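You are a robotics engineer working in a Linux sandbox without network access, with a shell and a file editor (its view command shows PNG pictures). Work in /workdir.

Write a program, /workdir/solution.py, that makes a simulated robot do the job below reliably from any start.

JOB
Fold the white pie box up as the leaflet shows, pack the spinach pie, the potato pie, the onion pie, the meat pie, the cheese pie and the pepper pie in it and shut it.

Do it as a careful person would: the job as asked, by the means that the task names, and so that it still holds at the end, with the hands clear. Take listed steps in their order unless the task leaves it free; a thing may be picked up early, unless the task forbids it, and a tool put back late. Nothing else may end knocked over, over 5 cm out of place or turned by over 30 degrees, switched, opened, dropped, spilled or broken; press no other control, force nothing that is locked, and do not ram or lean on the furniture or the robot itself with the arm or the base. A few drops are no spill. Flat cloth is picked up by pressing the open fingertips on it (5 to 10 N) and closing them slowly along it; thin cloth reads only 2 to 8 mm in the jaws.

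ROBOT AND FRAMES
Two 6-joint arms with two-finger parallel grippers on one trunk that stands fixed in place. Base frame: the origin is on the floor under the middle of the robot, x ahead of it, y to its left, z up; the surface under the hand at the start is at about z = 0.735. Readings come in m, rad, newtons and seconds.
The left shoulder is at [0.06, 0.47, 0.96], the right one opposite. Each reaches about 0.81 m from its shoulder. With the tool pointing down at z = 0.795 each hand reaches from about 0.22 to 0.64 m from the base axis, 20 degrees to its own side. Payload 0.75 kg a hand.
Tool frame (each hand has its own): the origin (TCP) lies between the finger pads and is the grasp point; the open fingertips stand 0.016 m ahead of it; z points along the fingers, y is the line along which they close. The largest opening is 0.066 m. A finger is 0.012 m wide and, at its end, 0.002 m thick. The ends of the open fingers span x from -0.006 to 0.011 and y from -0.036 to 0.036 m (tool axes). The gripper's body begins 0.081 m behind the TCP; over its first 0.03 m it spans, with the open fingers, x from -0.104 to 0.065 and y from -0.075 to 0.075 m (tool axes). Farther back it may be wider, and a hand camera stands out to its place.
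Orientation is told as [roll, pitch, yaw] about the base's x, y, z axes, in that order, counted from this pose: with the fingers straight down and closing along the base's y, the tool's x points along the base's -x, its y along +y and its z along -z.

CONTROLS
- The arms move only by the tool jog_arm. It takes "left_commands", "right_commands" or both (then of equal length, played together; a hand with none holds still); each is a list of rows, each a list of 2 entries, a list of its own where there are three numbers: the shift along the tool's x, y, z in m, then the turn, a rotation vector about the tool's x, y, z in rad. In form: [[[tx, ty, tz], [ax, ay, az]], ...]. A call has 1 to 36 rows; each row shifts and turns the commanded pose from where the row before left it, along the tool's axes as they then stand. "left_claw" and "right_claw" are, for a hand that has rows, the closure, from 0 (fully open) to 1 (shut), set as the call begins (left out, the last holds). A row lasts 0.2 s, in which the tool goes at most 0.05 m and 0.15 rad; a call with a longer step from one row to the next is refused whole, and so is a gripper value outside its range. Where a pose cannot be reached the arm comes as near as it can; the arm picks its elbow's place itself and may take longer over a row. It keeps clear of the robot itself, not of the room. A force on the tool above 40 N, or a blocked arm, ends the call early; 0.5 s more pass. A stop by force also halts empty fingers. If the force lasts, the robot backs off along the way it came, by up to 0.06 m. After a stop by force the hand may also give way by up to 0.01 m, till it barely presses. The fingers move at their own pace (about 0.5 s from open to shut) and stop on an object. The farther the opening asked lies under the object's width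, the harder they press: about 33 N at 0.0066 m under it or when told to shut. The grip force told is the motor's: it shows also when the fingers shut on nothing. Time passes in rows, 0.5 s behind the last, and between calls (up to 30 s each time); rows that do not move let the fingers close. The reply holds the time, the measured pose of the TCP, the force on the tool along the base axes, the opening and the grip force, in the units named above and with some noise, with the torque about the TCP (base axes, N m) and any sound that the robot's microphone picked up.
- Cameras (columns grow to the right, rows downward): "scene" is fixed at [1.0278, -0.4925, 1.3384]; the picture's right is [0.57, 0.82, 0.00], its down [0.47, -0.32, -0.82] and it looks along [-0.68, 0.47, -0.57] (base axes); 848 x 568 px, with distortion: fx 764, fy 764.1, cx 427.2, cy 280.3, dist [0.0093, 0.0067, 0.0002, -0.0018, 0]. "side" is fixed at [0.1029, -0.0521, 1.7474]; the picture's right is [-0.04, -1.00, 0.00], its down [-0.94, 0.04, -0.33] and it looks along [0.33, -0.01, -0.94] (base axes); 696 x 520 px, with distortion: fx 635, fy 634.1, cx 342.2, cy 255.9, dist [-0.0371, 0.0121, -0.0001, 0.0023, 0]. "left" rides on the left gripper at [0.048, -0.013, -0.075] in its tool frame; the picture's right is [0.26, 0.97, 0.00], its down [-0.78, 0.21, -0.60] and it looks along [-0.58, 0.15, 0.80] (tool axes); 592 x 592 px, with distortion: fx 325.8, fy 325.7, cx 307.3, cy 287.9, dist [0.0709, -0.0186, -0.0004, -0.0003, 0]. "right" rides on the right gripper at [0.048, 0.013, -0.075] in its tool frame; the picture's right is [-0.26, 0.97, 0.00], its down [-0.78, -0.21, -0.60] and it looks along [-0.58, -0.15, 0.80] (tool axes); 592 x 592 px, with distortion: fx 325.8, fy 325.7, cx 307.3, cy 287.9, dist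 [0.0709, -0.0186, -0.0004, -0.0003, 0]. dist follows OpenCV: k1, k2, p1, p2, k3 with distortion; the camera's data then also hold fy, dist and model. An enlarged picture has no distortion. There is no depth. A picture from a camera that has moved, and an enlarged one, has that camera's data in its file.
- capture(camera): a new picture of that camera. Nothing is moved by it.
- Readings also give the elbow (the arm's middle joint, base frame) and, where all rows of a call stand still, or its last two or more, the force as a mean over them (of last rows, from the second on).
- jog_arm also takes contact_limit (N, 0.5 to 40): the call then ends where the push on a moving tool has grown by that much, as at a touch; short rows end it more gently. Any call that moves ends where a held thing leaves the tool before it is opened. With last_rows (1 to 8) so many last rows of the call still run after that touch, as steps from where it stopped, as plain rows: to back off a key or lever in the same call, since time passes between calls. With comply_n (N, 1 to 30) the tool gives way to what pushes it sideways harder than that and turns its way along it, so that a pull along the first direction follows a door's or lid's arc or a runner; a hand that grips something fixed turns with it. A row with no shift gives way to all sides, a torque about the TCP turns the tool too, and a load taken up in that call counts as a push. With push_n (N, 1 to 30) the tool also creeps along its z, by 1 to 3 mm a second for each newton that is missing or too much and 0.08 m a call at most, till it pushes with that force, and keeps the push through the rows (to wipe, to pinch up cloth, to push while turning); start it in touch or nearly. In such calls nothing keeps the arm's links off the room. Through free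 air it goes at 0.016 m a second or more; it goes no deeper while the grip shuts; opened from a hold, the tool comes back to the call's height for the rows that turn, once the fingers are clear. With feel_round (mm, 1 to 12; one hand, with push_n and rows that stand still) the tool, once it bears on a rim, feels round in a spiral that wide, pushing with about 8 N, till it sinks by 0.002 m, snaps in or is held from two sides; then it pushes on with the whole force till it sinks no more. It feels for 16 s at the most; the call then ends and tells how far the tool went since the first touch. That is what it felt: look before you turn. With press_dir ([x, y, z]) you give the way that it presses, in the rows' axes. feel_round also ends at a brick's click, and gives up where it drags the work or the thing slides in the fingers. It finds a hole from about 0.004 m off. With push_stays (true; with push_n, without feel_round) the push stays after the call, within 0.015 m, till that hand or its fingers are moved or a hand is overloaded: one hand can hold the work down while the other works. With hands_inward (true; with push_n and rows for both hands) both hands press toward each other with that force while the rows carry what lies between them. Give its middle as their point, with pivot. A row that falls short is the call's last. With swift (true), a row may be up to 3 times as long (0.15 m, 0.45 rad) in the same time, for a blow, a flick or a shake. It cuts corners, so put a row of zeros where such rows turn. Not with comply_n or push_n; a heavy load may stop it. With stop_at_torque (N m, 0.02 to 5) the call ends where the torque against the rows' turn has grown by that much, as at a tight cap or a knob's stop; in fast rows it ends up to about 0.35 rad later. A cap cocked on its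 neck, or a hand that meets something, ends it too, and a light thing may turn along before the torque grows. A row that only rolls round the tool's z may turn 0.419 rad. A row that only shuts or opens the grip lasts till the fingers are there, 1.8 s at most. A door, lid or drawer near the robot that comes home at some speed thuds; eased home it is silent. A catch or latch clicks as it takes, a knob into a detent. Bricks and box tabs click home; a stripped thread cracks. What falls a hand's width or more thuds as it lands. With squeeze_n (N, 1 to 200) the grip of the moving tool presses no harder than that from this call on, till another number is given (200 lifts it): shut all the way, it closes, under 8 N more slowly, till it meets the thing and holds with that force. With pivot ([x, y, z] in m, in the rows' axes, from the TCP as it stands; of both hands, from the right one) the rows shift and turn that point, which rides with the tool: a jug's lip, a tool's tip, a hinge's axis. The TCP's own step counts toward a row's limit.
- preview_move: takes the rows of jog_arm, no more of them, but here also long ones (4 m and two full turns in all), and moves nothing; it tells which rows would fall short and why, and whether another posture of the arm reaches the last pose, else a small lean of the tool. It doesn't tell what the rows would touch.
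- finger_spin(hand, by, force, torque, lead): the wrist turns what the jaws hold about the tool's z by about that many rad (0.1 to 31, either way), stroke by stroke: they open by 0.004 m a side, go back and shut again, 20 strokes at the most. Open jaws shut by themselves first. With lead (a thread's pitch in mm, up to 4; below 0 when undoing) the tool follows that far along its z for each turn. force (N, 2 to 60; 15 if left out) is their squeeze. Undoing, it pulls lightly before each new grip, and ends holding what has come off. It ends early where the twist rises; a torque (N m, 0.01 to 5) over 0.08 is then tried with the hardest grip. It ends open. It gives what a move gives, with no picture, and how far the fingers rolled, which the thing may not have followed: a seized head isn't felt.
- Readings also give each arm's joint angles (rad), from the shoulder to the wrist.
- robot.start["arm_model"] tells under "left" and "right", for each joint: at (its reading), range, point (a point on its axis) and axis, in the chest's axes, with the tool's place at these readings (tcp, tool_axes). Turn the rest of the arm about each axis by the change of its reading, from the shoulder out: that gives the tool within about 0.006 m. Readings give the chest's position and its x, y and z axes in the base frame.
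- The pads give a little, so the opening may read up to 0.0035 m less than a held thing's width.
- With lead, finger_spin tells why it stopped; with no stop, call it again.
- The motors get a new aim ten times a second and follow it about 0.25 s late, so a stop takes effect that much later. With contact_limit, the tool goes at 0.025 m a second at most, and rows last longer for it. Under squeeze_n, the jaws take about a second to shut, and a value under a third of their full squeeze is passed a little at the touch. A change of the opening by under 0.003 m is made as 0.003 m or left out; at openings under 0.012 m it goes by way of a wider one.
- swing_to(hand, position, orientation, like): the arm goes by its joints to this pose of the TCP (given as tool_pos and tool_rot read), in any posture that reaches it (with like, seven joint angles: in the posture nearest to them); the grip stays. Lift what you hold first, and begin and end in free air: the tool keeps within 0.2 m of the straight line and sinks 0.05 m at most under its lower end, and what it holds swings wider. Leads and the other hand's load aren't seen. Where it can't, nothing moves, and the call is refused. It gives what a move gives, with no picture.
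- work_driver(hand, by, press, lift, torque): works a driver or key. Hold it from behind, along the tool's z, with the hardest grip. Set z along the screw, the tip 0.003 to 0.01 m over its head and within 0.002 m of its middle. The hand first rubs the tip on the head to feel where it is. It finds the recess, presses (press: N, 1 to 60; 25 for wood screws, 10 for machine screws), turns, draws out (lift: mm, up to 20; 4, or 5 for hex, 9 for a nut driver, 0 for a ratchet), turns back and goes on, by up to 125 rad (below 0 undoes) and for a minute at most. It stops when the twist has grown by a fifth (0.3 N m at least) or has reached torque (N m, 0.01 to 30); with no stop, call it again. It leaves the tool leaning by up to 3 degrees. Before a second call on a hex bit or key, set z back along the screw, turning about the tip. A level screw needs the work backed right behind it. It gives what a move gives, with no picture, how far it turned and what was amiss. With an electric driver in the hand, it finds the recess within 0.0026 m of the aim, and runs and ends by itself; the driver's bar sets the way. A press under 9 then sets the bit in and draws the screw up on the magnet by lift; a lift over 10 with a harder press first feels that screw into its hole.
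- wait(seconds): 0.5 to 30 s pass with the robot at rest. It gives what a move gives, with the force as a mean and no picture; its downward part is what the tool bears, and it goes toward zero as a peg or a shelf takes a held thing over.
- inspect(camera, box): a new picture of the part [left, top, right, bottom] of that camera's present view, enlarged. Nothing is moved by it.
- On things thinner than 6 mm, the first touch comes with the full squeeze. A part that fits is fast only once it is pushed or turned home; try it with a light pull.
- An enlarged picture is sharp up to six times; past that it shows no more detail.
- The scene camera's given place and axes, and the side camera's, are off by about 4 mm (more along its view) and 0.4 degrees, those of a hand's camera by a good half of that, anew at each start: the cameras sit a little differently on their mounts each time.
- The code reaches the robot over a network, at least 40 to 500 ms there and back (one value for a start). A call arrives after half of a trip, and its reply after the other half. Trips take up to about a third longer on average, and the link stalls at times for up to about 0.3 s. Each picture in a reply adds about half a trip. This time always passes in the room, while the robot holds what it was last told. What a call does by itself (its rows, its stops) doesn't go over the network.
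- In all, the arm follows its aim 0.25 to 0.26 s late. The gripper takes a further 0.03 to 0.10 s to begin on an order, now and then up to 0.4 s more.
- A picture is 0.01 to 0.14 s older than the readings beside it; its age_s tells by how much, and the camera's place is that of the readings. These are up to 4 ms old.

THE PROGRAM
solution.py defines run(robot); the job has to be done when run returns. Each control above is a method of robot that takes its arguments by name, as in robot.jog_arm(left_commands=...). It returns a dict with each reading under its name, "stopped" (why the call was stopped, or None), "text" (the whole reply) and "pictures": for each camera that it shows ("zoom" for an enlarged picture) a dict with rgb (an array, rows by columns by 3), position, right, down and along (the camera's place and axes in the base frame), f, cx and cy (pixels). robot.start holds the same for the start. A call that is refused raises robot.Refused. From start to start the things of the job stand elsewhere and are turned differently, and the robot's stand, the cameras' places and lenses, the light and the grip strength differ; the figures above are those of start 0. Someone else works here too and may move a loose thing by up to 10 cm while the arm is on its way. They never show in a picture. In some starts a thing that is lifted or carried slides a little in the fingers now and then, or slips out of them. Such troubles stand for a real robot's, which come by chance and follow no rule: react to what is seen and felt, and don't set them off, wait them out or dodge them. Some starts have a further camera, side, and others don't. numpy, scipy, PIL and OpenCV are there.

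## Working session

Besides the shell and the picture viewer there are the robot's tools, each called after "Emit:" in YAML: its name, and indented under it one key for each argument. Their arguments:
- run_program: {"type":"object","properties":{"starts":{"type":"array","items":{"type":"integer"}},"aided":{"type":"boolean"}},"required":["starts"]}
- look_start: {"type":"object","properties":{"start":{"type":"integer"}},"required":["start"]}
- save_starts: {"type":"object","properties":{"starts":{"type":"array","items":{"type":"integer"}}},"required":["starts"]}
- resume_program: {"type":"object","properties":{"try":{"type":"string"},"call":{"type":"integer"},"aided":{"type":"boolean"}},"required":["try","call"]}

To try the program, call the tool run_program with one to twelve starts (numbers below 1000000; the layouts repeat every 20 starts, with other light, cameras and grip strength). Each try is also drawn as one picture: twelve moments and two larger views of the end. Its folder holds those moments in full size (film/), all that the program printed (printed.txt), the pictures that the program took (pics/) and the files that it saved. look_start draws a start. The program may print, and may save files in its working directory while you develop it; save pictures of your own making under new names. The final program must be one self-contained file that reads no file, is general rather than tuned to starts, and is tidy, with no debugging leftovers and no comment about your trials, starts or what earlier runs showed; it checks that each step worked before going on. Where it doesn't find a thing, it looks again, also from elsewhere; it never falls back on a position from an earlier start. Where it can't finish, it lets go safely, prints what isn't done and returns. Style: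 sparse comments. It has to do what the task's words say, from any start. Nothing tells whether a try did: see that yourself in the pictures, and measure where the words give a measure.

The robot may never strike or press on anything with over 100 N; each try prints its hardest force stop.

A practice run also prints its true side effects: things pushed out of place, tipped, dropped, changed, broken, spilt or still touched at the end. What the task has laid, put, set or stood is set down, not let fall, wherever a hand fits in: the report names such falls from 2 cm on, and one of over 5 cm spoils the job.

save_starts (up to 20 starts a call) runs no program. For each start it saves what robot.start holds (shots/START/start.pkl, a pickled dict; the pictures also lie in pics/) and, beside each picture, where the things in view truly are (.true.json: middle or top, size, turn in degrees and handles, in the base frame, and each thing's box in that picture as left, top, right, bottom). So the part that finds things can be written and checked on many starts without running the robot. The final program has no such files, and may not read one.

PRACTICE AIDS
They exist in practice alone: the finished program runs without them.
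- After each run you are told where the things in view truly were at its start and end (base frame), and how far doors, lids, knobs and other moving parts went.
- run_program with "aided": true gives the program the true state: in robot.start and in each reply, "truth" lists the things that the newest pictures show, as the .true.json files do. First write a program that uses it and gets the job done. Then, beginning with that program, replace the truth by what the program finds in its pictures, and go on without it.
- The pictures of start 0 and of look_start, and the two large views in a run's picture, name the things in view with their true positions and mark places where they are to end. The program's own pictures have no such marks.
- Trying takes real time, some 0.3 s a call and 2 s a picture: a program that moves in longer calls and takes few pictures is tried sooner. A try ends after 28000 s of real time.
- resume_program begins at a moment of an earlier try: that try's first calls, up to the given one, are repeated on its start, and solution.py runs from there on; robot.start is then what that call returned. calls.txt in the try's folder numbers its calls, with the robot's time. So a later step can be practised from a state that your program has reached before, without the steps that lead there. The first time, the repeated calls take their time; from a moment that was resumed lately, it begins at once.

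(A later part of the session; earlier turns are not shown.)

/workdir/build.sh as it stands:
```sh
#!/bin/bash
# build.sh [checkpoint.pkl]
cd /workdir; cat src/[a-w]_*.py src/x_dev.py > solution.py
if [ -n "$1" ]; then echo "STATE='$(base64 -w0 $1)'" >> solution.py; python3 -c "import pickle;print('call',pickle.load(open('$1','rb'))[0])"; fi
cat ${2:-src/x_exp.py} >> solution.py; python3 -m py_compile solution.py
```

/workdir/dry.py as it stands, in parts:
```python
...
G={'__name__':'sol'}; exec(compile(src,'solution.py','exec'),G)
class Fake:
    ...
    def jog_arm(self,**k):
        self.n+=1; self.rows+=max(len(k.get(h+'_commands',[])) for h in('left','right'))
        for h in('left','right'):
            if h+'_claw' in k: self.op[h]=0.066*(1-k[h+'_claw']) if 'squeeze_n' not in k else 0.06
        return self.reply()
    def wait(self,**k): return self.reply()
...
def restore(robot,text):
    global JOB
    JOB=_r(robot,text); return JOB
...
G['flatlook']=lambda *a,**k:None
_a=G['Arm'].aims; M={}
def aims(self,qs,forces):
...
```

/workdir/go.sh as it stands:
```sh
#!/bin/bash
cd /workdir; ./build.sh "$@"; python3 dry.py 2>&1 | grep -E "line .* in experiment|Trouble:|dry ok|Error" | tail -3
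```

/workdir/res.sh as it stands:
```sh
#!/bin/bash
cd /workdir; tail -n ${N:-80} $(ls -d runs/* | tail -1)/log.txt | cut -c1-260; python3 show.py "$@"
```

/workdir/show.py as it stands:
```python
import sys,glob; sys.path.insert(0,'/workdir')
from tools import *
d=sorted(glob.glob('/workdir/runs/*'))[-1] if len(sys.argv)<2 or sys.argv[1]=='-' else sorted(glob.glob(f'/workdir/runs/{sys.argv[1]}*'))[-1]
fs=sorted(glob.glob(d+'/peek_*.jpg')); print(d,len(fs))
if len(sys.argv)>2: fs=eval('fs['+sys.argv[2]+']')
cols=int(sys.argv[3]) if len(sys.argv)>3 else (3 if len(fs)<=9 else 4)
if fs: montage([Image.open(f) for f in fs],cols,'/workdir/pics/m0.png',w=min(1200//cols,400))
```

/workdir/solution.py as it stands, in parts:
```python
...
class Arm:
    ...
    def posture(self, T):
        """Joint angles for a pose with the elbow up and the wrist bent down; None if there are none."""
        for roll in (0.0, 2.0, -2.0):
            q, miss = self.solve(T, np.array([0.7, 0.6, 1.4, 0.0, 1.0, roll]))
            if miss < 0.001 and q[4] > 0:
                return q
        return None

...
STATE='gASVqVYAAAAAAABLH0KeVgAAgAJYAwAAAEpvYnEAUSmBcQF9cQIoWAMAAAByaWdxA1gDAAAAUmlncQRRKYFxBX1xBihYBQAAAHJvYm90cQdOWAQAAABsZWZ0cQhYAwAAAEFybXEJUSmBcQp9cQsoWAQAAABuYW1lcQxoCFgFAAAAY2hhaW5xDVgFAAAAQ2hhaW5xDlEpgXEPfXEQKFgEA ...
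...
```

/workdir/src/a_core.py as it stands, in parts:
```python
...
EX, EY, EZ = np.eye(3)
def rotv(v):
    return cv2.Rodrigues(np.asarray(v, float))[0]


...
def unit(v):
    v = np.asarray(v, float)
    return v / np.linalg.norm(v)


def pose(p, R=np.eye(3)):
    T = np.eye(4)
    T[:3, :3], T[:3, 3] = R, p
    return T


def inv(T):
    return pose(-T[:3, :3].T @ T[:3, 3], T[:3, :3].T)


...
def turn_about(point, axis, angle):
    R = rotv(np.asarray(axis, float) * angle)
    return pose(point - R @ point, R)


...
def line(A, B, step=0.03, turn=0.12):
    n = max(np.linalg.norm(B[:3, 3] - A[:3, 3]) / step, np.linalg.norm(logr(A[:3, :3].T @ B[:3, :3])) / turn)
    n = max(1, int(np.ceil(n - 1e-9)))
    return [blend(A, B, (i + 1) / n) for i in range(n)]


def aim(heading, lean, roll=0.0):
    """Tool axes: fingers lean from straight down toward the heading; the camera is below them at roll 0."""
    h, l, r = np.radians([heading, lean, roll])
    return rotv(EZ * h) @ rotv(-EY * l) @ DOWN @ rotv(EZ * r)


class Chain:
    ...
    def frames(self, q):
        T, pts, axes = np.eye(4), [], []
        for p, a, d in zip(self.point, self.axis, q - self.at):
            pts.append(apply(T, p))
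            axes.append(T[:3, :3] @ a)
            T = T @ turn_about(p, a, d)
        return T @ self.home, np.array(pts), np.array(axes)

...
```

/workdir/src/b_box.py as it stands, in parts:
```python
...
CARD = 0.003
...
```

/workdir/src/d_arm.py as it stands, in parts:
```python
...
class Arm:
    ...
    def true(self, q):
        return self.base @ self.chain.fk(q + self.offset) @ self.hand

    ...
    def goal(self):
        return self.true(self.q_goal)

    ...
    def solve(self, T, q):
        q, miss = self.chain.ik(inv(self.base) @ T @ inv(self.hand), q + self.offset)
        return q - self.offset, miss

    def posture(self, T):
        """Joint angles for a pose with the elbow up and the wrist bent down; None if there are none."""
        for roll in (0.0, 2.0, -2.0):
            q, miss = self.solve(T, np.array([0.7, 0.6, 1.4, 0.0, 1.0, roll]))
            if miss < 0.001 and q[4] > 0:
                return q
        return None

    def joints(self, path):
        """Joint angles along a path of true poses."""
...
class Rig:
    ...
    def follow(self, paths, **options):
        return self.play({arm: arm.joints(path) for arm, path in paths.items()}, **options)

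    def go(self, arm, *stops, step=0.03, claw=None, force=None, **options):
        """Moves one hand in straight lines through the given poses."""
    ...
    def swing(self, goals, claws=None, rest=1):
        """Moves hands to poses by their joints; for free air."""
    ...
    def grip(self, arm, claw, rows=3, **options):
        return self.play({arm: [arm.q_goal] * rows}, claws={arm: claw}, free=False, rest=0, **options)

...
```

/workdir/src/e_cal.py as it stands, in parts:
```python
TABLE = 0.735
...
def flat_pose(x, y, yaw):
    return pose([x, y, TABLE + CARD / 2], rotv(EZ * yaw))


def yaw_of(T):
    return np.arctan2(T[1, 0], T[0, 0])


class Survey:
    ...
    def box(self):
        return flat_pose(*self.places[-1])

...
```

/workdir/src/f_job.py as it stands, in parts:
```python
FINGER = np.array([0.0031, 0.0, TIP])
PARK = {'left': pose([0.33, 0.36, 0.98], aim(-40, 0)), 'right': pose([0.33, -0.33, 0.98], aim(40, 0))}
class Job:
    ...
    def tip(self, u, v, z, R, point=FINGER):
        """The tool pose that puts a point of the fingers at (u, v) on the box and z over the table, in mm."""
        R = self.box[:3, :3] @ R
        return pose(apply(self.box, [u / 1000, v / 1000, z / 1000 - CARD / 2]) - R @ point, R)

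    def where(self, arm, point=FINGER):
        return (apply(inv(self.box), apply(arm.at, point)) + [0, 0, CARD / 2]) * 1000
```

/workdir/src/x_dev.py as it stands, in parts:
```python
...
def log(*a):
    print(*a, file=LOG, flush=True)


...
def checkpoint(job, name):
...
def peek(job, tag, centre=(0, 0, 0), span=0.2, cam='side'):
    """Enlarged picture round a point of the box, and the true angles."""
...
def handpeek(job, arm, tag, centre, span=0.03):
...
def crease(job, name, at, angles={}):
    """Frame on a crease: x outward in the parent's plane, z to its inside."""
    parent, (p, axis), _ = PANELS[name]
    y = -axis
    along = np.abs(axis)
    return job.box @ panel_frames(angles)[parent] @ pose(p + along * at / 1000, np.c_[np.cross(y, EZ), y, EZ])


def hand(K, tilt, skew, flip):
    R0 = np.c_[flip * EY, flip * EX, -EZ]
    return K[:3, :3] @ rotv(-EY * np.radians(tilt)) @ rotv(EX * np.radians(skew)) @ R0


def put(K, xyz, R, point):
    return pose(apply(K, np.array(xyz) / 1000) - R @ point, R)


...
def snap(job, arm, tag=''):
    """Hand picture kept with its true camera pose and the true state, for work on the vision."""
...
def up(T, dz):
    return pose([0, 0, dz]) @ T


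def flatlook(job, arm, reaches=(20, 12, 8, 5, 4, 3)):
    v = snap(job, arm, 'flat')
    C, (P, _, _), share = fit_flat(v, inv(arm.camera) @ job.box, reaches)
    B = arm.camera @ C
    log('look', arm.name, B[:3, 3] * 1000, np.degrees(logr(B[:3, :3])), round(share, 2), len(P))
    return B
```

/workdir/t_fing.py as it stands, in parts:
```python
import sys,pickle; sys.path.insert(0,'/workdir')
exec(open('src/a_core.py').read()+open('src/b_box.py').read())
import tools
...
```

View /workdir/pics/m0.png

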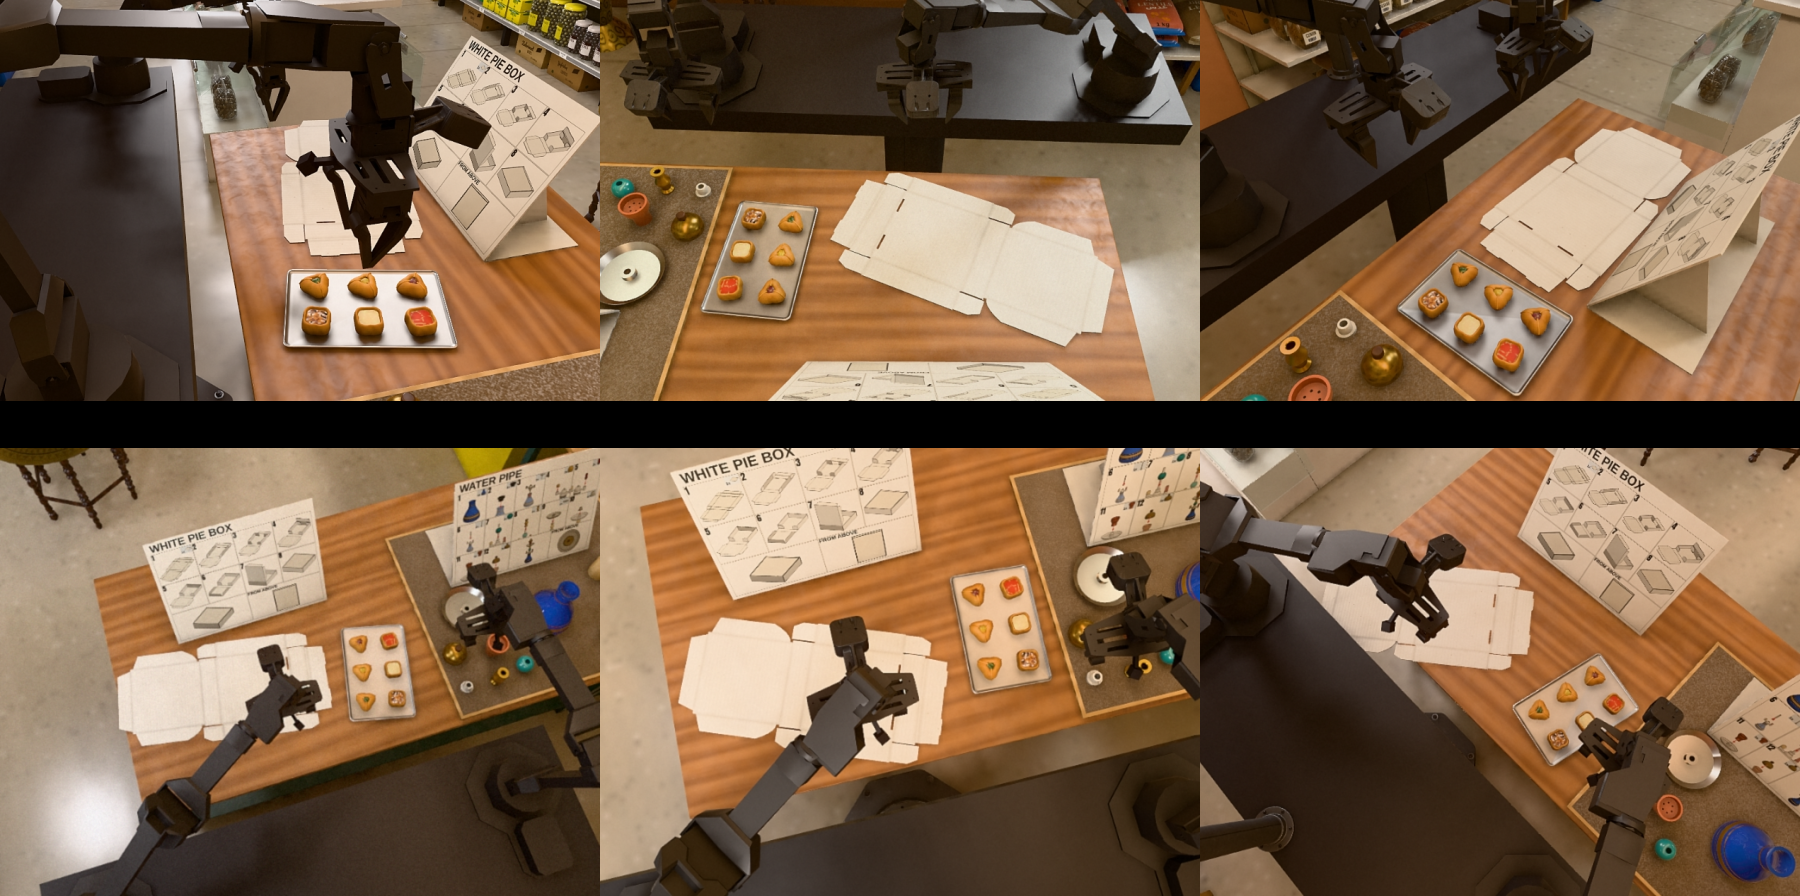

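```bash
cd /workdir
cat > clear.py <<'E'
# clearance model for planning (dev only)
import numpy as np
def boxpts(x,y,z,n=4):
    g=np.array(np.meshgrid(np.linspace(*x,n),np.linspace(*y,n),np.linspace(*z,n))).reshape(3,-1).T
    return g/1000
BODY=[((-35,30),(-75,75),(-125,-81)),((30,65),(-32,32),(-125,-68)),((-104,-30),(-25,25),(-160,-85)),((-35,35),(-35,35),(-235,-125))]
BODYP=np.vstack([boxpts(*b,5) for b in BODY])
def fingerpts(o,t0=0):
    P=[]
    for s in(-1,1):
        for t in np.r_[np.arange(t0,30,4),np.arange(30,98,10)]:
            w=min(t,60)
            for x in (-1.6-.357*w,3,7.9+.2*w):
                for y in (o*500+.096*min(t,40),o*500+2+.44*min(t,75)): P.append((x,s*y,16-t))
    return np.array(P)/1000
def dbox(P,b):
    lo,hi=np.array(b).T/1000
    d=np.maximum(lo-P,P-hi); return np.linalg.norm(np.maximum(d,0),axis=1)+np.minimum(d.max(1),0)
def armpts(G,a,q,o):
    T=a.true(q); pts=a.chain.frames(q+a.offset)[1]
    w=G['apply'](T,[0,0,-.2]); e=pts[2]
    return T,G['apply'](T,BODYP),G['apply'](T,fingerpts(o)),np.linspace(w,e,7)
PLAT=((-300,190),(-700,700),(780,833)); TAB=((210,900),(-900,470),(700,735)); TRAY=((280,700),(-400,-150),(730,765))
def stand(P): return np.where((P[:,1]<.40)&(P[:,1]>-.17),(0.575+0.45*(P[:,2]-.735)-P[:,0])*.9,1)
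def check(G,job,qs,ops):
    out={}; D={a:armpts(G,a,qs[a],ops[a]) for a in job.rig.arms}
    for a,(T,B,F,L) in D.items():
        n=a.name[0]; A=np.vstack([B,F])
        out[n+'plat']=min(dbox(A,PLAT).min(),dbox(L,PLAT).min()-.035); out[n+'tab']=dbox(B,TAB).min(); out[n+'ftab']=dbox(F,TAB).min()+.012
        out[n+'tray']=dbox(A,TRAY).min(); out[n+'stand']=min(stand(A).min(),stand(L).min()-.035)
        q=qs[a]; out[n+'sing']=abs(q[4])/10-.015; out[n+'lim']=min((q-a.chain.range[:,0]).min(),(a.chain.range[:,1]-q).min())/4
        fr=G['panel_frames'](getattr(job,'angles',{})); P=np.vstack([G['apply'](job.box@fr[k],np.c_[e[0][::2],np.zeros(len(e[0][::2]))]) for k,e in G['EDGES'].items()])
        Q=G['apply'](G['inv'](T),P); out[n+'box']=min(dbox(Q,b).min() for b in BODY)
    (T1,B1,F1,L1),(T2,B2,F2,L2)=D.values()
    d=1
    for (T,_,_,_),(_,B,F,L) in ((D[job.left],D[job.right]),(D[job.right],D[job.left])):
        I=G['inv'](T)
        for b in BODY: d=min(d,dbox(G['apply'](I,np.vstack([B,F])),b).min(),dbox(G['apply'](I,L),b).min()-.035)
    out['hands']=min(d,np.linalg.norm(F1[:,None]-F2[None],axis=2).min(),np.linalg.norm(L1[:,None]-L2[None],axis=2).min()-.07)
    return out
E
python3 - <<'E'
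s=open('dry.py').read()
s=s[:s.index("_a=G['Arm'].aims")]+'''sys.path.insert(0,'/workdir'); import clear
_p=G['Rig'].play
def play(self,joints,claws=None,*a,**k):
    n=max(len(q) for q in joints.values()); worst={}
    ops={m:(0.066*(1-claws[m]) if claws and m in claws else m.opening) for m in self.arms}
    prev={m:m.q_goal for m in self.arms}; jump=0
    for i in range(n):
        qs={m:(joints[m][min(i,len(joints[m])-1)] if m in joints else m.q_goal) for m in self.arms}
        jump=max(jump,*[np.abs(qs[m]-prev[m]).max() for m in qs]); prev=qs
        for key,v in clear.check(G,JOB,qs,ops).items(): worst[key]=min(worst.get(key,9),v)
    bad={key:round(v*1000) for key,v in worst.items() if v<0.011}
    if jump>0.3: bad['jump']=round(jump,2)
    if bad:
        fr=sys._getframe(1); where=[]
        while fr and fr.f_code.co_name!='<module>':
            if fr.f_code.co_name not in('follow','go','swing','grip','settle'): where.append(f'{fr.f_code.co_name}:{fr.f_lineno}')
            fr=fr.f_back
        print('tight',' '.join(where[:2]),bad)
    return _p(self,joints,claws,*a,**k)
G['Rig'].play=play
f=Fake(); G['experiment'](f); print('dry ok',f.n,'calls',f.rows,'rows')
'''
s=s.replace("if 'squeeze_n' not in k else 0.06","if k[h+'_claw']<1 else 0.002")
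open('dry.py','w').write(s)
open('go.sh','w').write('''#!/bin/bash
cd /workdir; ./build.sh "$@"; python3 dry.py 2>&1 | grep -E "^tight|^#|line .* in [a-z_]+$|Trouble:|dry ok|Error" | grep -v "dry.py" | tail -${N:-25}
''')
E
cat > src/x_exp.py <<'E'


def shift(job, goal):
    rig = job.rig
    spots = {job.right: (-40, -115, aim(50, 30)), job.left: (30, 170, aim(-35, 20))}
    local = {a: inv(job.box) @ job.tip(u, v, 3, job.box[:3, :3].T @ R) for a, (u, v, R) in spots.items()}
    at = lambda a, B, dz=0: up(pose((B @ local[a])[:3, 3], spots[a][2]), dz)
    rig.swing({a: at(a, job.box, 0.06) for a in spots}, claws={a: 0.9 for a in spots})
    rig.follow({a: line(a.goal, at(a, job.box, 0.001), 0.015) for a in spots})
    press = {a: [0, 0, -6] for a in spots}
    rig.follow({a: [at(a, job.box)] * 2 for a in spots}, forces=press)
    way = line(job.box, goal, 0.012, 0.04)
    d = unit(goal[:3, 3] - job.box[:3, 3])
    rig.follow({a: [at(a, B) for B in way] for a in spots}, forces={a: d * 3 + [0, 0, -6] for a in spots})
    log('shifted', [(a.at[:3, 3] - a.goal[:3, 3]) * 1000 for a in spots])
    rig.follow({a: line(a.goal, at(a, goal, 0.07), 0.025) for a in spots}, forces={a: [0, 0, 0] for a in spots})
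    job.box = goal


def rolled(x, y, s, roll, reach):
    """Side s up by roll; the other side's edge, reach from the middle, rests on the table at x."""
    R = rotv(-EY * s * np.radians(roll))
    return pose(np.array([x, y, TABLE]) - R @ [-s * reach, 0, -CARD / 2], R)


def experiment(robot):
    job = restore(robot, STATE); rig = job.rig; W = job.right; H = job.left
    edge = 0.415
    shift(job, flat_pose(0.41, edge - 0.322, 0))
    rig.swing({W: PARK['right'], H: job.tip(0, 290, 110, aim(-90, 10))}, claws={H: 0.4, W: 0})
    B = flatlook(job, H)
    if B is not None:
        job.box = flat_pose(B[0, 3], B[1, 3], yaw_of(B))
    R = aim(-90, 90, 90)
    rig.swing({H: job.tip(0, 400, 90, aim(-90, 70, 90))})
    rig.go(H, job.tip(0, 380, 1.5, R)); snap(job, H, 'before lip')
    rig.go(H, job.tip(0, 334, 1.5, R), step=0.015)
    log(job.where(H))
    rig.grip(H, 1)
    peek(job, 'lip', (0, 340, 0), 0.15); log(H.opening)
    checkpoint(job, 'a')
    local = inv(job.box) @ H.goal
    def carry(B, lift):
        return B @ turn_about(np.array([0, 0.0965, 0]), EX, np.radians(lift)) @ local
    y = 0.055
    rig.go(H, carry(job.box, 10), carry(flat_pose(0.445, y, 0), 10), step=0.015)
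    job.box = flat_pose(0.445, y, 0)
    peek(job, 'carried', (0, 80, 0), 0.3)
    rig.follow({H: [carry(rolled(0.31, y, 1, r, 0.1344), max(0, 10 - r / 3)) for r in np.arange(5, 71, 5)]})
    job.box = rolled(0.31, y, 1, 70, 0.1344)
    peek(job, 'rolled', (0, 80, 0), 0.3); log(job.box[:3, 3])
    checkpoint(job, 'b')
    K = crease(job, ('side', 1), -65)
    for flip in (1,):
        T = put(K, (21, 0, 0), hand(K, -85, 20, flip), FINGER)
        rig.swing({W: T @ pose([0, 0, -0.07])}); snap(job, W, 'rolled far')
E
./go.sh runs/007_start13/ck_cal.pkl
```

```text
call 31
tight shift:837 experiment:858 {'rsing': 8}
tight shift:838 experiment:858 {'rsing': -7}
tight shift:840 experiment:858 {'rsing': -7}
tight shift:843 experiment:858 {'lsing': 9, 'rsing': -6}
tight shift:845 experiment:858 {'rsing': 9}
tight experiment:865 {'llim': 6}
tight experiment:866 {'lftab': -5, 'llim': 8}
tight experiment:868 {'lftab': -1}
tight experiment:875 {'lftab': 9}
dry ok 14 calls 170 rows
```

```bash
cd /workdir && cat > kin.py <<'E'
import numpy as np,sys,os
os.makedirs('/tmp/dry',exist_ok=True); os.chdir('/tmp/dry')
G={'__name__':'sol'}; exec(compile(open('/workdir/solution.py').read(),'solution.py','exec'),G); globals().update({k:v for k,v in G.items() if not k.startswith('__')})
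class F: start={}; Refused=Exception
job=restore(F(),STATE); L,Rr=job.left,job.right
np.set_printoptions(precision=2)
E
python3 -c "
exec(open('kin.py').read())
print(L.chain.range.T, L.offset, Rr.offset)
for y in (0.39,0.45,0.5,0.55):
  for lean in (60,75,90):
    for roll in (90,-90):
      print(y,lean,roll,L.posture(pose([0.41,y,0.74],aim(-90,lean,roll))))
for h in (10,30,50,70,90):
  for lean in (0,15,30,45):
    print(h,lean,Rr.posture(pose([0.40,-0.02,0.754],aim(h,lean,0))))
"
```

```text
[[-3.05 -1.82  0.03 -3.05 -1.83 -3.05]
 [ 3.05  1.22  3.11  3.05  2.2   3.05]] [-0.    0.    0.    0.   -0.01 -0.05] [ 0.    0.   -0.   -0.01  0.02  0.05]
0.39 60 90 [-0.26  0.82  1.96  1.13  1.18  1.99]
0.39 60 -90 [-0.26  0.82  1.97  1.14  1.17 -1.16]
0.39 75 90 [-0.31  0.98  1.86  1.19  1.42  1.9 ]
0.39 75 -90 [-0.31  0.97  1.87  1.19  1.41 -1.24]
0.39 90 90 [-0.33  1.14  1.74  1.24  1.66  1.85]
0.39 90 -90 [-0.33  1.14  1.75  1.25  1.65 -1.29]
0.45 60 90 [-0.41  0.85  1.88  0.99  1.25  2.01]
0.45 60 -90 [-0.41  0.84  1.89  0.99  1.25 -1.13]
0.45 75 90 [-0.46  1.    1.77  1.05  1.49  1.95]
0.45 75 -90 [-0.46  1.    1.78  1.05  1.49 -1.2 ]
0.45 90 90 [-0.47  1.17  1.65  1.11  1.73  1.91]
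0.45 90 -90 [-0.48  1.16  1.65  1.11  1.72 -1.24]
0.5 60 90 [-0.53  0.88  1.78  0.88  1.33  2.04]
0.5 60 -90 [-0.53  0.87  1.79  0.88  1.33 -1.11]
0.5 75 90 [-0.57  1.04  1.66  0.95  1.57  1.99]
0.5 75 -90 [-0.57  1.03  1.67  0.95  1.56 -1.16]
0.5 90 90 [-0.58  1.2   1.53  1.02  1.8   1.97]
0.5 90 -90 [-0.58  1.19  1.54  1.02  1.79 -1.18]
0.55 60 90 [-0.63  0.92  1.66  0.78  1.42  2.07]
0.55 60 -90 [-0.63  0.92  1.67  0.79  1.42 -1.08]
0.55 75 90 [-0.66  1.08  1.52  0.86  1.66  2.03]
0.55 75 -90 [-0.66  1.08  1.53  0.87  1.65 -1.11]
0.55 90 90 None
0.55 90 -90 None
10 0 [0.93 1.01 0.95 0.01 1.16 0.7 ]
10 15 [ 0.99  0.89  1.23 -0.24  0.84  0.92]
10 30 [ 1.06  0.84  1.42 -0.68  0.64  1.35]
10 45 [ 1.13  0.85  1.54 -1.24  0.64  1.92]
30 0 [0.93 1.01 0.96 0.01 1.16 0.35]
30 15 [ 0.96  0.85  1.3  -0.16  0.74  0.5 ]
30 30 [ 1.01  0.78  1.54 -0.61  0.4   0.96]
30 45 [ 1.05  0.77  1.71 -1.69  0.35  2.05]
50 0 [0.93 1.01 0.96 0.01 1.15 0.01]
50 15 [ 0.93  0.84  1.33 -0.02  0.69  0.03]
50 30 [ 0.94  0.75  1.6  -0.13  0.25  0.14]
50 45 [ 0.94  0.75  1.78 -2.79  0.15  2.81]
70 0 [ 0.93  1.01  0.96  0.01  1.15 -0.34]
70 15 [ 0.9   0.84  1.32  0.13  0.71 -0.45]
70 30 [ 0.86  0.76  1.57  0.53  0.33 -0.85]
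70 45 [ 0.83  0.76  1.74  1.96  0.27 -2.3 ]
90 0 [ 0.92  1.    0.96  0.01  1.15 -0.69]
90 15 [ 0.87  0.87  1.27  0.24  0.79 -0.89]
90 30 [ 0.8   0.81  1.47  0.7   0.55 -1.35]
90 45 [ 0.74  0.82  1.61  1.39  0.54 -2.05]
```

```bash
cd /workdir && python3 - <<'E'
s=open('src/x_exp.py').read()
s=s.replace("(-40, -115, aim(50, 30)), job.left: (30, 170, aim(-35, 20))","(-40, -135, aim(50, 15)), job.left: (30, 170, aim(-35, 10))")
s=s[:s.index("    R = aim(-90, 90, 90)")]+'''    R = aim(-90, 78, -90)
    rig.swing({H: job.tip(0, 390, 90, aim(-90, 65, -90))})
    rig.go(H, job.tip(0, 380, 10, R)); snap(job, H, 'before lip')
    rig.go(H, job.tip(0, 334, 3, R), step=0.015)
    log(job.where(H))
    rig.grip(H, 1)
    peek(job, 'lip', (0, 340, 0), 0.15); log(H.opening)
    checkpoint(job, 'a')
    local = inv(job.box) @ job.tip(0, 334, 1.5, aim(-90, 90, -90))
    def carry(B, lift):
        return B @ turn_about(np.array([0, 0.0965, 0]), EX, np.radians(lift)) @ local
    y = 0.055
    rig.go(H, carry(job.box, 11), carry(flat_pose(0.445, y, 0), 11), step=0.015)
    job.box = flat_pose(0.445, y, 0)
    peek(job, 'carried', (0, 80, 0), 0.3)
    rig.follow({H: [carry(rolled(0.31, y, 1, r, 0.1344), max(0, 11 - r / 3)) for r in np.arange(5, 71, 5)]})
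    job.box = rolled(0.31, y, 1, 70, 0.1344)
    peek(job, 'rolled', (0, 80, 0), 0.3); log(job.box[:3, 3] * 1000)
    checkpoint(job, 'b')
    def grip(B, tilt, skew, flip=1):
        job.box = B
        K = crease(job, ('side', 1), -60)
        K = turn_about(K[:3, 3], -K[:3, 1], np.radians(tilt + 90)) @ K
        return put(K, (20, 0, 0), hand(K, -90, skew, flip), FINGER)
    B0 = job.box
    T = grip(B0, -85, SKEW, FLIP)
    rig.swing({W: T @ pose([0, 0, -0.07])}, claws={W: 0.2}); snap(job, W, 'rolled far')
    rig.go(W, T, step=0.015); handpeek(job, W, 'at', (115, -60, 0), 0.05)
    rig.grip(W, 1); handpeek(job, W, 'shut', (115, -60, 0), 0.05)
    checkpoint(job, 'c')
    for part in ((0, .35), (.35, .7), (.7, 1)):
        ks = np.linspace(*part, 9)[1:]
        Bs = [rolled(0.31 - 0.03 * k, y, 1, 70 * (1 - k), 0.1344) for k in ks]
        rig.follow({H: [carry(B, max(0, 11 - 70 * (1 - k) / 3)) for B, k in zip(Bs, ks)],
                    W: [grip(B, -85 + 135 * k, SKEW * (1 - k ** 3), FLIP) for B, k in zip(Bs, ks)]}, forces={H: [0, 0, 0]})
        peek(job, f'fold {part[1]}', (50, 0, 0), 0.2); log(job.box[:3, 3] * 1000)
    rig.robot.wait(seconds=4)
    B = job.box
    rig.follow({W: [grip(B, t, 0, FLIP) for t in np.linspace(50, 10, 6)]})
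    rig.grip(W, 0.6)
    rig.go(W, W.goal @ pose([0, 0, -0.06]))
    peek(job, 'off', (50, 0, 0), 0.2); snap(job, W, 'far up')
    checkpoint(job, 'd')
SKEW, FLIP = -20, 1
'''
open('src/x_exp.py','w').write(s)
E
for sk in -20 20; do for fl in 1 -1; do sed -i "s/^SKEW, FLIP.*/SKEW, FLIP = $sk, $fl/" src/x_exp.py; echo $sk $fl; ./go.sh runs/007_start13/ck_cal.pkl; done; done
```

```text
-20 1
call 31
tight shift:840 experiment:858 {'rtray': 11}
tight experiment:866 {'lftab': -5}
tight experiment:868 {'lftab': 6}
    f=Fake(); G['experiment'](f); print('dry ok',f.n,'calls',f.rows,'rows')
  File "solution.py", line 889, in experiment
  File "solution.py", line 514, in swing
sol.Trouble: the right hand cannot reach [0.4 0.  1. ]
-20 -1
call 31
tight shift:840 experiment:858 {'rtray': 11}
tight experiment:866 {'lftab': -5}
tight experiment:868 {'lftab': 6}
    f=Fake(); G['experiment'](f); print('dry ok',f.n,'calls',f.rows,'rows')
  File "solution.py", line 889, in experiment
  File "solution.py", line 514, in swing
sol.Trouble: the right hand cannot reach [0.4 0.  1. ]
20 1
call 31
tight shift:840 experiment:858 {'rtray': 11}
tight experiment:866 {'lftab': -5}
tight experiment:868 {'lftab': 6}
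    f=Fake(); G['experiment'](f); print('dry ok',f.n,'calls',f.rows,'rows')
  File "solution.py", line 896, in experiment
  File "solution.py", line 498, in follow
  File "solution.py", line 410, in joints
sol.Trouble: the right hand cannot reach [0.483, -0.01, 0.805] [0.97, 0.86, 1.25, -0.82, 0.63, 3.0]
20 -1
call 31
tight shift:840 experiment:858 {'rtray': 11}
tight experiment:866 {'lftab': -5}
tight experiment:868 {'lftab': 6}
    f=Fake(); G['experiment'](f); print('dry ok',f.n,'calls',f.rows,'rows')
  File "solution.py", line 901, in experiment
  File "solution.py", line 498, in follow
  File "solution.py", line 410, in joints
sol.Trouble: the right hand cannot reach [0.5, -0.002, 0.772] [0.86, 1.22, 0.04, -0.12, 1.55, -0.77]
```

```bash
cd /workdir && python3 - <<'E'
s=open('src/x_exp.py').read()
s=s[:s.index("    def grip(B, tilt")]+'''    def grip(B, s, fold, skew):
        job.box = B
        K = crease(job, ('side', s), -65)
        K = turn_about(K[:3, 3], -K[:3, 1], np.radians(fold)) @ K
        return put(K, (20, 0, 0), hand(K, -90, skew * s, -s * FLIP), FINGER)
    lift = lambda r: max(0, 11 - r / 3)
    for s, x0, reach, r0, r1, f0, f1, skew in ((1, 0.31, 0.1344, 70, 30, 8, 112, 14), (-1, 0.50, 0.0915, 50, 0, 12, 105, 20)):
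        B0 = rolled(x0, y, s, r0, reach)
        if s < 0:
            rig.follow({H: [carry(rolled(0.31 + k * 0.02, y, 1, 30 * (1 - k), 0.1344), lift(30 * (1 - k))) for k in np.linspace(0, 1, 7)[1:]]})
            rig.follow({H: [carry(rolled(0.556 - r / 50 * 0.056, y, -1, r, reach), lift(r)) for r in np.linspace(0, 50, 11)[1:]]})
        T = grip(B0, s, f0, skew)
        peek(job, 'rolled', (0, 80, 0), 0.3); log(job.box[:3, 3] * 1000)
        rig.swing({W: T @ pose([0, 0, -0.06])}, claws={W: 0.2}); snap(job, W, 'rolled')
        rig.go(W, T, step=0.015); handpeek(job, W, 'at', (s * 115, -65, 0), 0.05)
        rig.grip(W, 1); handpeek(job, W, 'shut', (s * 115, -65, 0), 0.05)
        for part in ((0, .5), (.5, 1)):
            ks = np.linspace(*part, 9)[1:]
            rs = r0 + (r1 - r0) * ks ** (2 if s > 0 else 1)
            Bs = [rolled(x0, y, s, r, reach) for r in rs]
            rig.follow({H: [carry(B, lift(r)) for B, r in zip(Bs, rs)],
                        W: [grip(B, s, f0 + (f1 - f0) * k, skew) for B, k in zip(Bs, ks)]}, forces={H: [0, 0, 0]})
            peek(job, f'fold {part[1]}', (50 * s, 0, 0), 0.2); log(job.box[:3, 3] * 1000)
        rig.robot.wait(seconds=3)
        if s > 0:
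            rs = np.linspace(r1, 55, 7)[1:]
            Bs = [rolled(x0, y, s, r, reach) for r in rs]
            rig.follow({H: [carry(B, lift(r)) for B, r in zip(Bs, rs)], W: [grip(B, s, f, skew) for B, f in zip(Bs, np.linspace(f1, 68, 7)[1:])]}, forces={H: [0, 0, 0]})
        else:
            rig.follow({W: [grip(job.box, s, t, skew) for t in np.linspace(f1, 62, 6)]})
        rig.grip(W, 0.6)
        rig.go(W, W.goal @ pose([0, 0, -0.06]))
        peek(job, 'off', (50 * s, 0, 0), 0.2); snap(job, W, 'up')
        if s > 0:
            rig.swing({W: pose([0.33, -0.2, 0.98], aim(40, 10))})
            rig.follow({H: [carry(rolled(0.31, y, 1, r, 0.1344), 0) for r in np.linspace(55, 35, 5)]})
        checkpoint(job, f'd{s}')
FLIP = 1
'''
s=s.replace("    peek(job, 'rolled', (0, 80, 0), 0.3); log(job.box[:3, 3] * 1000)\n    checkpoint(job, 'b')","    checkpoint(job, 'b')")
open('src/x_exp.py','w').write(s)
E
for fl in -1 1; do sed -i "s/^FLIP.*/FLIP = $fl/" src/x_exp.py; echo $sk $fl; ./go.sh runs/007_start13/ck_cal.pkl; done
```

```text
-1
call 31
tight shift:840 experiment:858 {'rtray': 11}
tight experiment:866 {'lftab': -5}
tight experiment:868 {'lftab': 6}
    f=Fake(); G['experiment'](f); print('dry ok',f.n,'calls',f.rows,'rows')
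  File "solution.py", line 894, in experiment
  File "solution.py", line 514, in swing
sol.Trouble: the right hand cannot reach [ 0.4 -0.   1. ]
1
call 31
tight shift:840 experiment:858 {'rtray': 11}
tight experiment:866 {'lftab': -5}
tight experiment:868 {'lftab': 6}
    f=Fake(); G['experiment'](f); print('dry ok',f.n,'calls',f.rows,'rows')
  File "solution.py", line 894, in experiment
  File "solution.py", line 514, in swing
sol.Trouble: the right hand cannot reach [ 0.4 -0.   1. ]
```

```bash
cd /workdir && python3 -c "
exec(open('kin.py').read())
def grip(B,s,fold,skew,flip,v=-72):
    job.box=B
    K = crease(job, ('side', s), v)
    K = turn_about(K[:3, 3], -K[:3, 1], np.radians(fold)) @ K
    return put(K, (20, 0, 0), hand(K, -90, skew * s, flip), FINGER)
def ok(T):
    q=Rr.posture(T)
    return '   -     ' if q is None else '%.2f/%.2f'%(q[2],q[4])
for skew in (20,30,40):
  print('skew',skew)
  for r in (75,60,45,30,15,0):
    B=rolled(0.31 if r>20 else 0.28+r*.0015,0.055,1,r,0.1344)
    print(r,ok(grip(B,1,15,skew,1)@pose([0,0,-0.04])),'|',' '.join(ok(grip(B,1,f,skew,1)) for f in (0,15,30,45,60,75,90,105,120,135)))
"
```

```text
skew 20
75 1.16/1.29 | 0.96/1.47 1.21/1.19 1.42/0.93 1.60/0.73 1.75/0.64 1.87/0.73 1.94/0.95 1.96/1.21 1.93/1.48 1.86/1.73
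60 0.39/1.77 |    -      0.62/1.60 1.02/1.25 1.29/0.94 1.51/0.67    -      1.81/0.62 1.88/0.86 1.89/1.15 1.84/1.43
45    -      |    -         -         -      0.82/1.28 1.17/0.92 1.42/0.61    -      1.73/0.55 1.80/0.82 1.79/1.12
30    -      |    -         -         -         -      0.62/1.31 1.07/0.88 1.35/0.54    -      1.65/0.51 1.70/0.80
15    -      |    -         -         -         -         -      0.55/1.26 1.04/0.79 1.32/0.44 1.50/0.30 1.59/0.52
0    -      |    -         -         -         -         -         -      0.75/1.06 1.14/0.64 1.38/0.31 1.52/0.30
skew 30
75 1.39/1.07 | 1.20/1.25 1.40/0.99 1.58/0.72 1.75/0.47 1.89/0.38 1.99/0.54 2.06/0.82 2.08/1.13 2.05/1.42 1.98/1.68
60 0.90/1.44 | 0.58/1.65 0.95/1.34 1.22/1.04 1.45/0.73 1.65/0.44 1.80/0.28 1.92/0.45 1.99/0.76 2.00/1.08 1.96/1.38
45    -      |    -         -      0.66/1.43 1.06/1.07 1.33/0.72 1.55/0.39 1.72/0.18 1.84/0.41 1.89/0.74 1.89/1.07
30    -      |    -         -         -         -      0.90/1.07 1.23/0.69 1.47/0.33 1.64/0.11 1.75/0.41 1.79/0.76
15    -      |    -         -         -         -         -      0.85/1.02 1.19/0.62 1.43/0.24 1.59/0.12 1.68/0.47
0    -      |    -         -         -         -         -         -      0.97/0.87 1.27/0.48 1.48/0.10 1.61/0.23
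skew 40
75 1.58/0.90 | 1.39/1.08 1.56/0.82 1.72/0.54 1.86/0.25 1.99/0.13 2.09/0.42 2.15/0.74 2.17/1.07 2.14/1.36    -     
60 1.17/1.24 | 0.94/1.41 1.18/1.16 1.39/0.88 1.58/0.58 1.75/0.27 1.89/0.04 2.00/0.37 2.06/0.71 2.07/1.04 2.03/1.33
45 0.44/1.63 |    -      0.55/1.52 0.95/1.22 1.23/0.92 1.46/0.60 1.65/0.27 1.80/0.06 1.90/0.39 1.95/0.73 1.95/1.04
30    -      |    -         -         -      0.71/1.27 1.08/0.92 1.35/0.59 1.55/0.27 1.70/0.14 1.80/0.44 1.83/0.76
15    -      |    -         -         -         -      0.57/1.26 1.02/0.88 1.30/0.55 1.50/0.24 1.64/0.23    -     
0    -      |    -         -         -         -         -      0.73/1.12 1.10/0.77 1.36/0.45 1.54/0.22 1.65/0.35
```

```bash
cd /workdir && python3 - <<'E'
s=open('src/d_arm.py').read()
s=s.replace("""        for roll in (0.0, 2.0, -2.0):
            q, miss = self.solve(T, np.array([0.7, 0.6, 1.4, 0.0, 1.0, roll]))
            if miss < 0.001 and q[4] > 0:
""","""        for twist, roll in product((0.0, 1.4, -1.4), (0.0, 2.0, -2.0)):
            q, miss = self.solve(T, np.array([0.7, 0.6, 1.4, twist, 1.0, roll]))
            if miss < 0.001 and q[4] > 0:
""")
open('src/d_arm.py','w').write(s)
s=open('src/a_core.py').read()
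s=s.replace("import numpy as np\n","from itertools import product\n\nimport numpy as np\n",1)
open('src/a_core.py','w').write(s)
s=open('src/x_exp.py').read()
s=s.replace("((1, 0.31, 0.1344, 70, 30, 8, 112, 14), (-1, 0.50, 0.0915, 50, 0, 12, 105, 20))","((1, 0.31, 0.1344, 75, 40, 12, 138, 17), (-1, 0.50, 0.0915, 50, 0, 12, 105, 25))")
s=s.replace("np.arange(5, 71, 5)","np.arange(5, 76, 5)").replace("rolled(0.31, y, 1, 70,","rolled(0.31, y, 1, 75,").replace("(2 if s > 0 else 1)","(2.5 if s > 0 else 1)")
s=s.replace("np.linspace(r1, 55, 7)","np.linspace(r1, 62, 7)").replace("np.linspace(f1, 68, 7)","np.linspace(f1, 82, 7)").replace("np.linspace(55, 35, 5)","np.linspace(62, 35, 5)")
s=s.replace("        job.box = B\n        K = crease(job, ('side', s), -65)","        job.box = B; job.angles = {**getattr(job, 'angles', {}), ('side', s): fold}\n        K = crease(job, ('side', s), -70)")
open('src/x_exp.py','w').write(s)
E
for fl in -1 1; do sed -i "s/^FLIP.*/FLIP = $fl/" src/x_exp.py; echo $sk $fl; ./go.sh runs/007_start13/ck_cal.pkl; done
```

```text
-1
call 31
tight shift:842 experiment:860 {'rtray': 11}
tight experiment:868 {'lftab': -5}
tight experiment:870 {'lftab': 6}
    f=Fake(); G['experiment'](f); print('dry ok',f.n,'calls',f.rows,'rows')
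  File "solution.py", line 903, in experiment
  File "solution.py", line 500, in follow
  File "solution.py", line 412, in joints
sol.Trouble: the right hand cannot reach [0.356, -0.023, 0.976] [1.16, 0.29, 1.65, -0.75, 0.71, 3.0]
1
call 31
tight shift:842 experiment:860 {'rtray': 11}
tight experiment:868 {'lftab': -5}
tight experiment:870 {'lftab': 6}
tight experiment:910 {'rbox': -1}
tight experiment:912 {'rplat': -5, 'rsing': 0, 'jump': np.float64(0.96)}
tight experiment:913 {'rplat': -5, 'rsing': 7}
tight experiment:914 {'rplat': -5, 'rsing': 8}
dry ok 32 calls 260 rows
```

```bash
cd /workdir && python3 - <<'E'
s=open('src/x_exp.py').read()
a=s.index("        if s > 0:\n            rs = np.linspace(r1, 62"); b=s.index("        rig.grip(W, 0.6)")
s=s[:a]+'''        rs = np.linspace(r1, 62 if s > 0 else 35, 7)[1:]
        Bs = [rolled(x0, y, s, r, reach) for r in rs]
        rig.follow({H: [carry(B, lift(r)) for B, r in zip(Bs, rs)], W: [grip(B, s, f, skew) for B, f in zip(Bs, np.linspace(f1, f1 * 0.59, 7)[1:])]}, forces={H: [0, 0, 0]})
'''+s[b:]
s=s.replace("(-1, 0.50, 0.0915, 50, 0, 12, 105, 25)","(-1, 0.50, 0.0915, 60, 0, 12, 108, 22)").replace("0.556 - r / 50 * 0.056, y, -1, r, reach), lift(r)) for r in np.linspace(0, 50, 11)","0.556 - r / 60 * 0.056, y, -1, r, reach), lift(r)) for r in np.linspace(0, 60, 13)")
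open('src/x_exp.py','w').write(s)
E
./go.sh runs/007_start13/ck_cal.pkl; sed -n 910p solution.py
```

```text
call 31
tight shift:842 experiment:860 {'rtray': 11}
tight experiment:868 {'lftab': -5}
tight experiment:870 {'lftab': 6}
tight experiment:909 {'rbox': -1}
tight experiment:909 {'rbox': -21}
dry ok 32 calls 261 rows
        rig.grip(W, 0.6)
```

Emit:
resume_program:
  try: "007_start13"
  call: 31
  aided: true

```text
start 13: the program ran to its end; ended at 146 s after 55 calls; force stops 0; side effects: pie box flap is still touched; picture: runs/038_start13/film.png
truly, at the start (base frame, m): white pie box middle [0.437, 0.024, 0.736], turned -1.0 degrees; spinach pie middle [0.407, -0.229, 0.75], turned -99.0 degrees; white pie box inside top [0.437, 0.026, 0.738], turned -1.0 degrees; potato pie middle [0.487, -0.234, 0.75], turned -90.0 degrees; onion pie middle [0.567, -0.239, 0.75], turned -81.0 degrees; meat pie middle [0.406, -0.31, 0.75], turned -99.0 degrees; cheese pie middle [0.486, -0.314, 0.75], turned -90.0 degrees; pepper pie middle [0.566, -0.319, 0.75], turned -81.0 degrees; pierced wind cover middle [0.432, -0.455, 0.77], turned -90.0 degrees; baking tray middle [0.488, -0.274, 0.739], turned -93.0 degrees; bowl grommet middle [0.337, -0.45, 0.755], turned -90.0 degrees; brass shaft sleeve middle [0.332, -0.53, 0.775], turned -90.0 degrees; clay pipe bowl middle [0.412, -0.555, 0.772], turned -90.0 degrees; white pie box inner wall middle [0.433, -0.143, 0.736], turned to 0.0 degrees (shut 90.0, open 0.0); white pie box left side middle [0.323, 0.027, 0.736], turned to 0.0 degrees (shut 90.0, open 0.0); white pie box wall top middle [0.433, -0.119, 0.736], turned to 0.0 degrees (shut 90.0, open 0.0)
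truly, at the end (base frame, m): white pie box middle [0.414, 0.056, 0.788], turned -1.0 degrees; spinach pie middle [0.407, -0.229, 0.75], turned -99.0 degrees; white pie box inside top [0.415, 0.058, 0.789], turned -1.0 degrees; potato pie middle [0.487, -0.234, 0.75], turned -90.0 degrees; onion pie middle [0.567, -0.239, 0.75], turned -81.0 degrees; meat pie middle [0.406, -0.31, 0.75], turned -99.0 degrees; cheese pie middle [0.486, -0.314, 0.75], turned -90.0 degrees; pepper pie middle [0.566, -0.319, 0.75], turned -81.0 degrees; white pie box lid flap middle [0.425, 0.396, 0.792], turned to -1.0 degrees (shut 90.0, open 0.0); white pie box left front ear middle [0.311, -0.061, 0.841], turned to 1.3 degrees (shut 90.0, open 0.0); white pie box lid middle [0.422, 0.287, 0.793], turned to -1.9 degrees (shut 90.0, open 0.0); white pie box left side middle [0.317, 0.059, 0.845], turned to 1.4 degrees (shut 90.0, open 0.0); white pie box right lid wing middle [0.513, 0.288, 0.743], turned to 8.8 degrees (shut 90.0, open 0.0); white pie box left lid wing middle [0.333, 0.292, 0.845], turned to 0.1 degrees (shut 90.0, open 0.0); white pie box front wall middle [0.409, -0.062, 0.783], turned to 1.2 degrees (shut 90.0, open 0.0); white pie box wall top middle [0.408, -0.086, 0.783], turned to 0.3 degrees (shut 90.0, open 0.0)
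truly, parts that move: white pie box inner wall turns from 90 (shut) to 0 (open) degrees: 0 at the start, 0 to 0 on the way, 0 at the end; white pie box left side turns from 90 (shut) to 0 (open) degrees: 0 at the start, 0 to 1.4 on the way, 1.4 at the end; white pie box wall top turns from 90 (shut) to 0 (open) degrees: 0 at the start, 0 to 0.3 on the way, 0.3 at the end; white pie box left lid wing turns from 90 (shut) to 0 (open) degrees: 0 at the start, 0 to 0.1 on the way, 0.1 at the end; white pie box lid flap turns from 90 (shut) to 0 (open) degrees: 0 at the start, -1.7 to 10.2 on the way, -1 at the end; white pie box lid turns from 90 (shut) to 0 (open) degrees: 0 at the start, -3.1 to 3.9 on the way, -1.9 at the end; white pie box front wall turns from 90 (shut) to 0 (open) degrees: -0 at the start, -0 to 1.2 on the way, 1.2 at the end; white pie box back wall turns from 90 (shut) to 0 (open) degrees: -0 at the start, -1.7 to 3.7 on the way, -1.7 at the end
```

```bash
cd /workdir && ./res.sh
```

```text
shifted [array([ 5. , -5. ,  1.2]), array([ 0.6, -3.6,  0.4])]
look left [412.4  89.4 735.6] [0.2 0.1 0.5] 0.97 300
[  1.9 331.    3.2]
@ 44 lip [0.413, 0.089, 0.737] 1.0 0 {'lid flap': 10.2}
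0.002
CHECKPOINT a 44
@ 46 carried [0.446, 0.053, 0.742] 1.0 2 {'back wall': 3.3, 'lid': 3.3, 'lid flap': 1.6}
CHECKPOINT b 47
@ 48 rolled [0.349, 0.058, 0.866] 4.0 75 {'back wall': -0.8, 'lid flap': -1.4}
[343.3  55.  865.2]
@ 53 at [0.349, 0.058, 0.866] 4.0 75 {'front wall': 1.1, 'lid flap': -1.4, 'right front ear': 0.5}
@ 55 shut [0.344, 0.058, 0.867] 4.0 75 {'front wall': 0.8, 'lid flap': -1.2, 'right front ear': 0.5, 'right side': 10.4}
@ 57 fold 0.5 [0.358, 0.057, 0.863] 1.0 71 {'front wall': 0.8, 'right front ear': 0.5, 'right side': 71.7}
[357.2  55.  860.9]
@ 59 fold 1 [0.412, 0.057, 0.822] 0.0 40 {'lid': 0.8, 'lid flap': -1.0, 'right front ear': -1.4, 'right side': 136.1}
[412.   55.  822.5]
@ 64 off [0.371, 0.057, 0.854] 0.0 62 {'right front ear': -1.2, 'right side': 78.3}
CHECKPOINT d1 67
@ 70 rolled [0.446, 0.059, 0.817] -1.0 48 {'back wall': -1.7, 'lid': -3.1, 'left front ear': 1.3, 'right lid wing': 9.9, 'lid flap': -1.7}
[455.5  55.  815. ]
@ 74 at [0.446, 0.059, 0.817] -1.0 49 {'front wall': 1.2, 'lid': -3.1, 'left front ear': 1.3, 'right lid wing': 9.5, 'lid flap': -1.7, 'left side': 1.4}
@ 76 shut [0.446, 0.059, 0.817] -1.0 49 {'front wall': 1.2, 'lid': -3.1, 'left front ear': 1.3, 'right lid wing': 9.4, 'lid flap': -1.7, 'left side': 1.4}
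@ 78 fold 0.5 [0.414, 0.057, 0.783] -1.0 27 {'front wall': 1.2, 'lid': -1.5, 'left front ear': 1.3, 'right lid wing': 7.4, 'left side': 1.4}
[421.5  55.  782. ]
@ 80 fold 1 [0.4, 0.055, 0.743] -1.0 2 {'front wall': 1.2, 'lid': 3.6, 'left front ear': 1.3, 'right lid wing': 1.5, 'lid flap': 1.8, 'left side': 1.4}
[408.5  55.  736.5]
@ 85 off [0.414, 0.056, 0.788] -1.0 30 {'front wall': 1.2, 'lid': -1.9, 'left front ear': 1.3, 'right lid wing': 8.8, 'lid flap': -1.0, 'left side': 1.4}
CHECKPOINT d-1 86
/workdir/runs/038_start13 14
```

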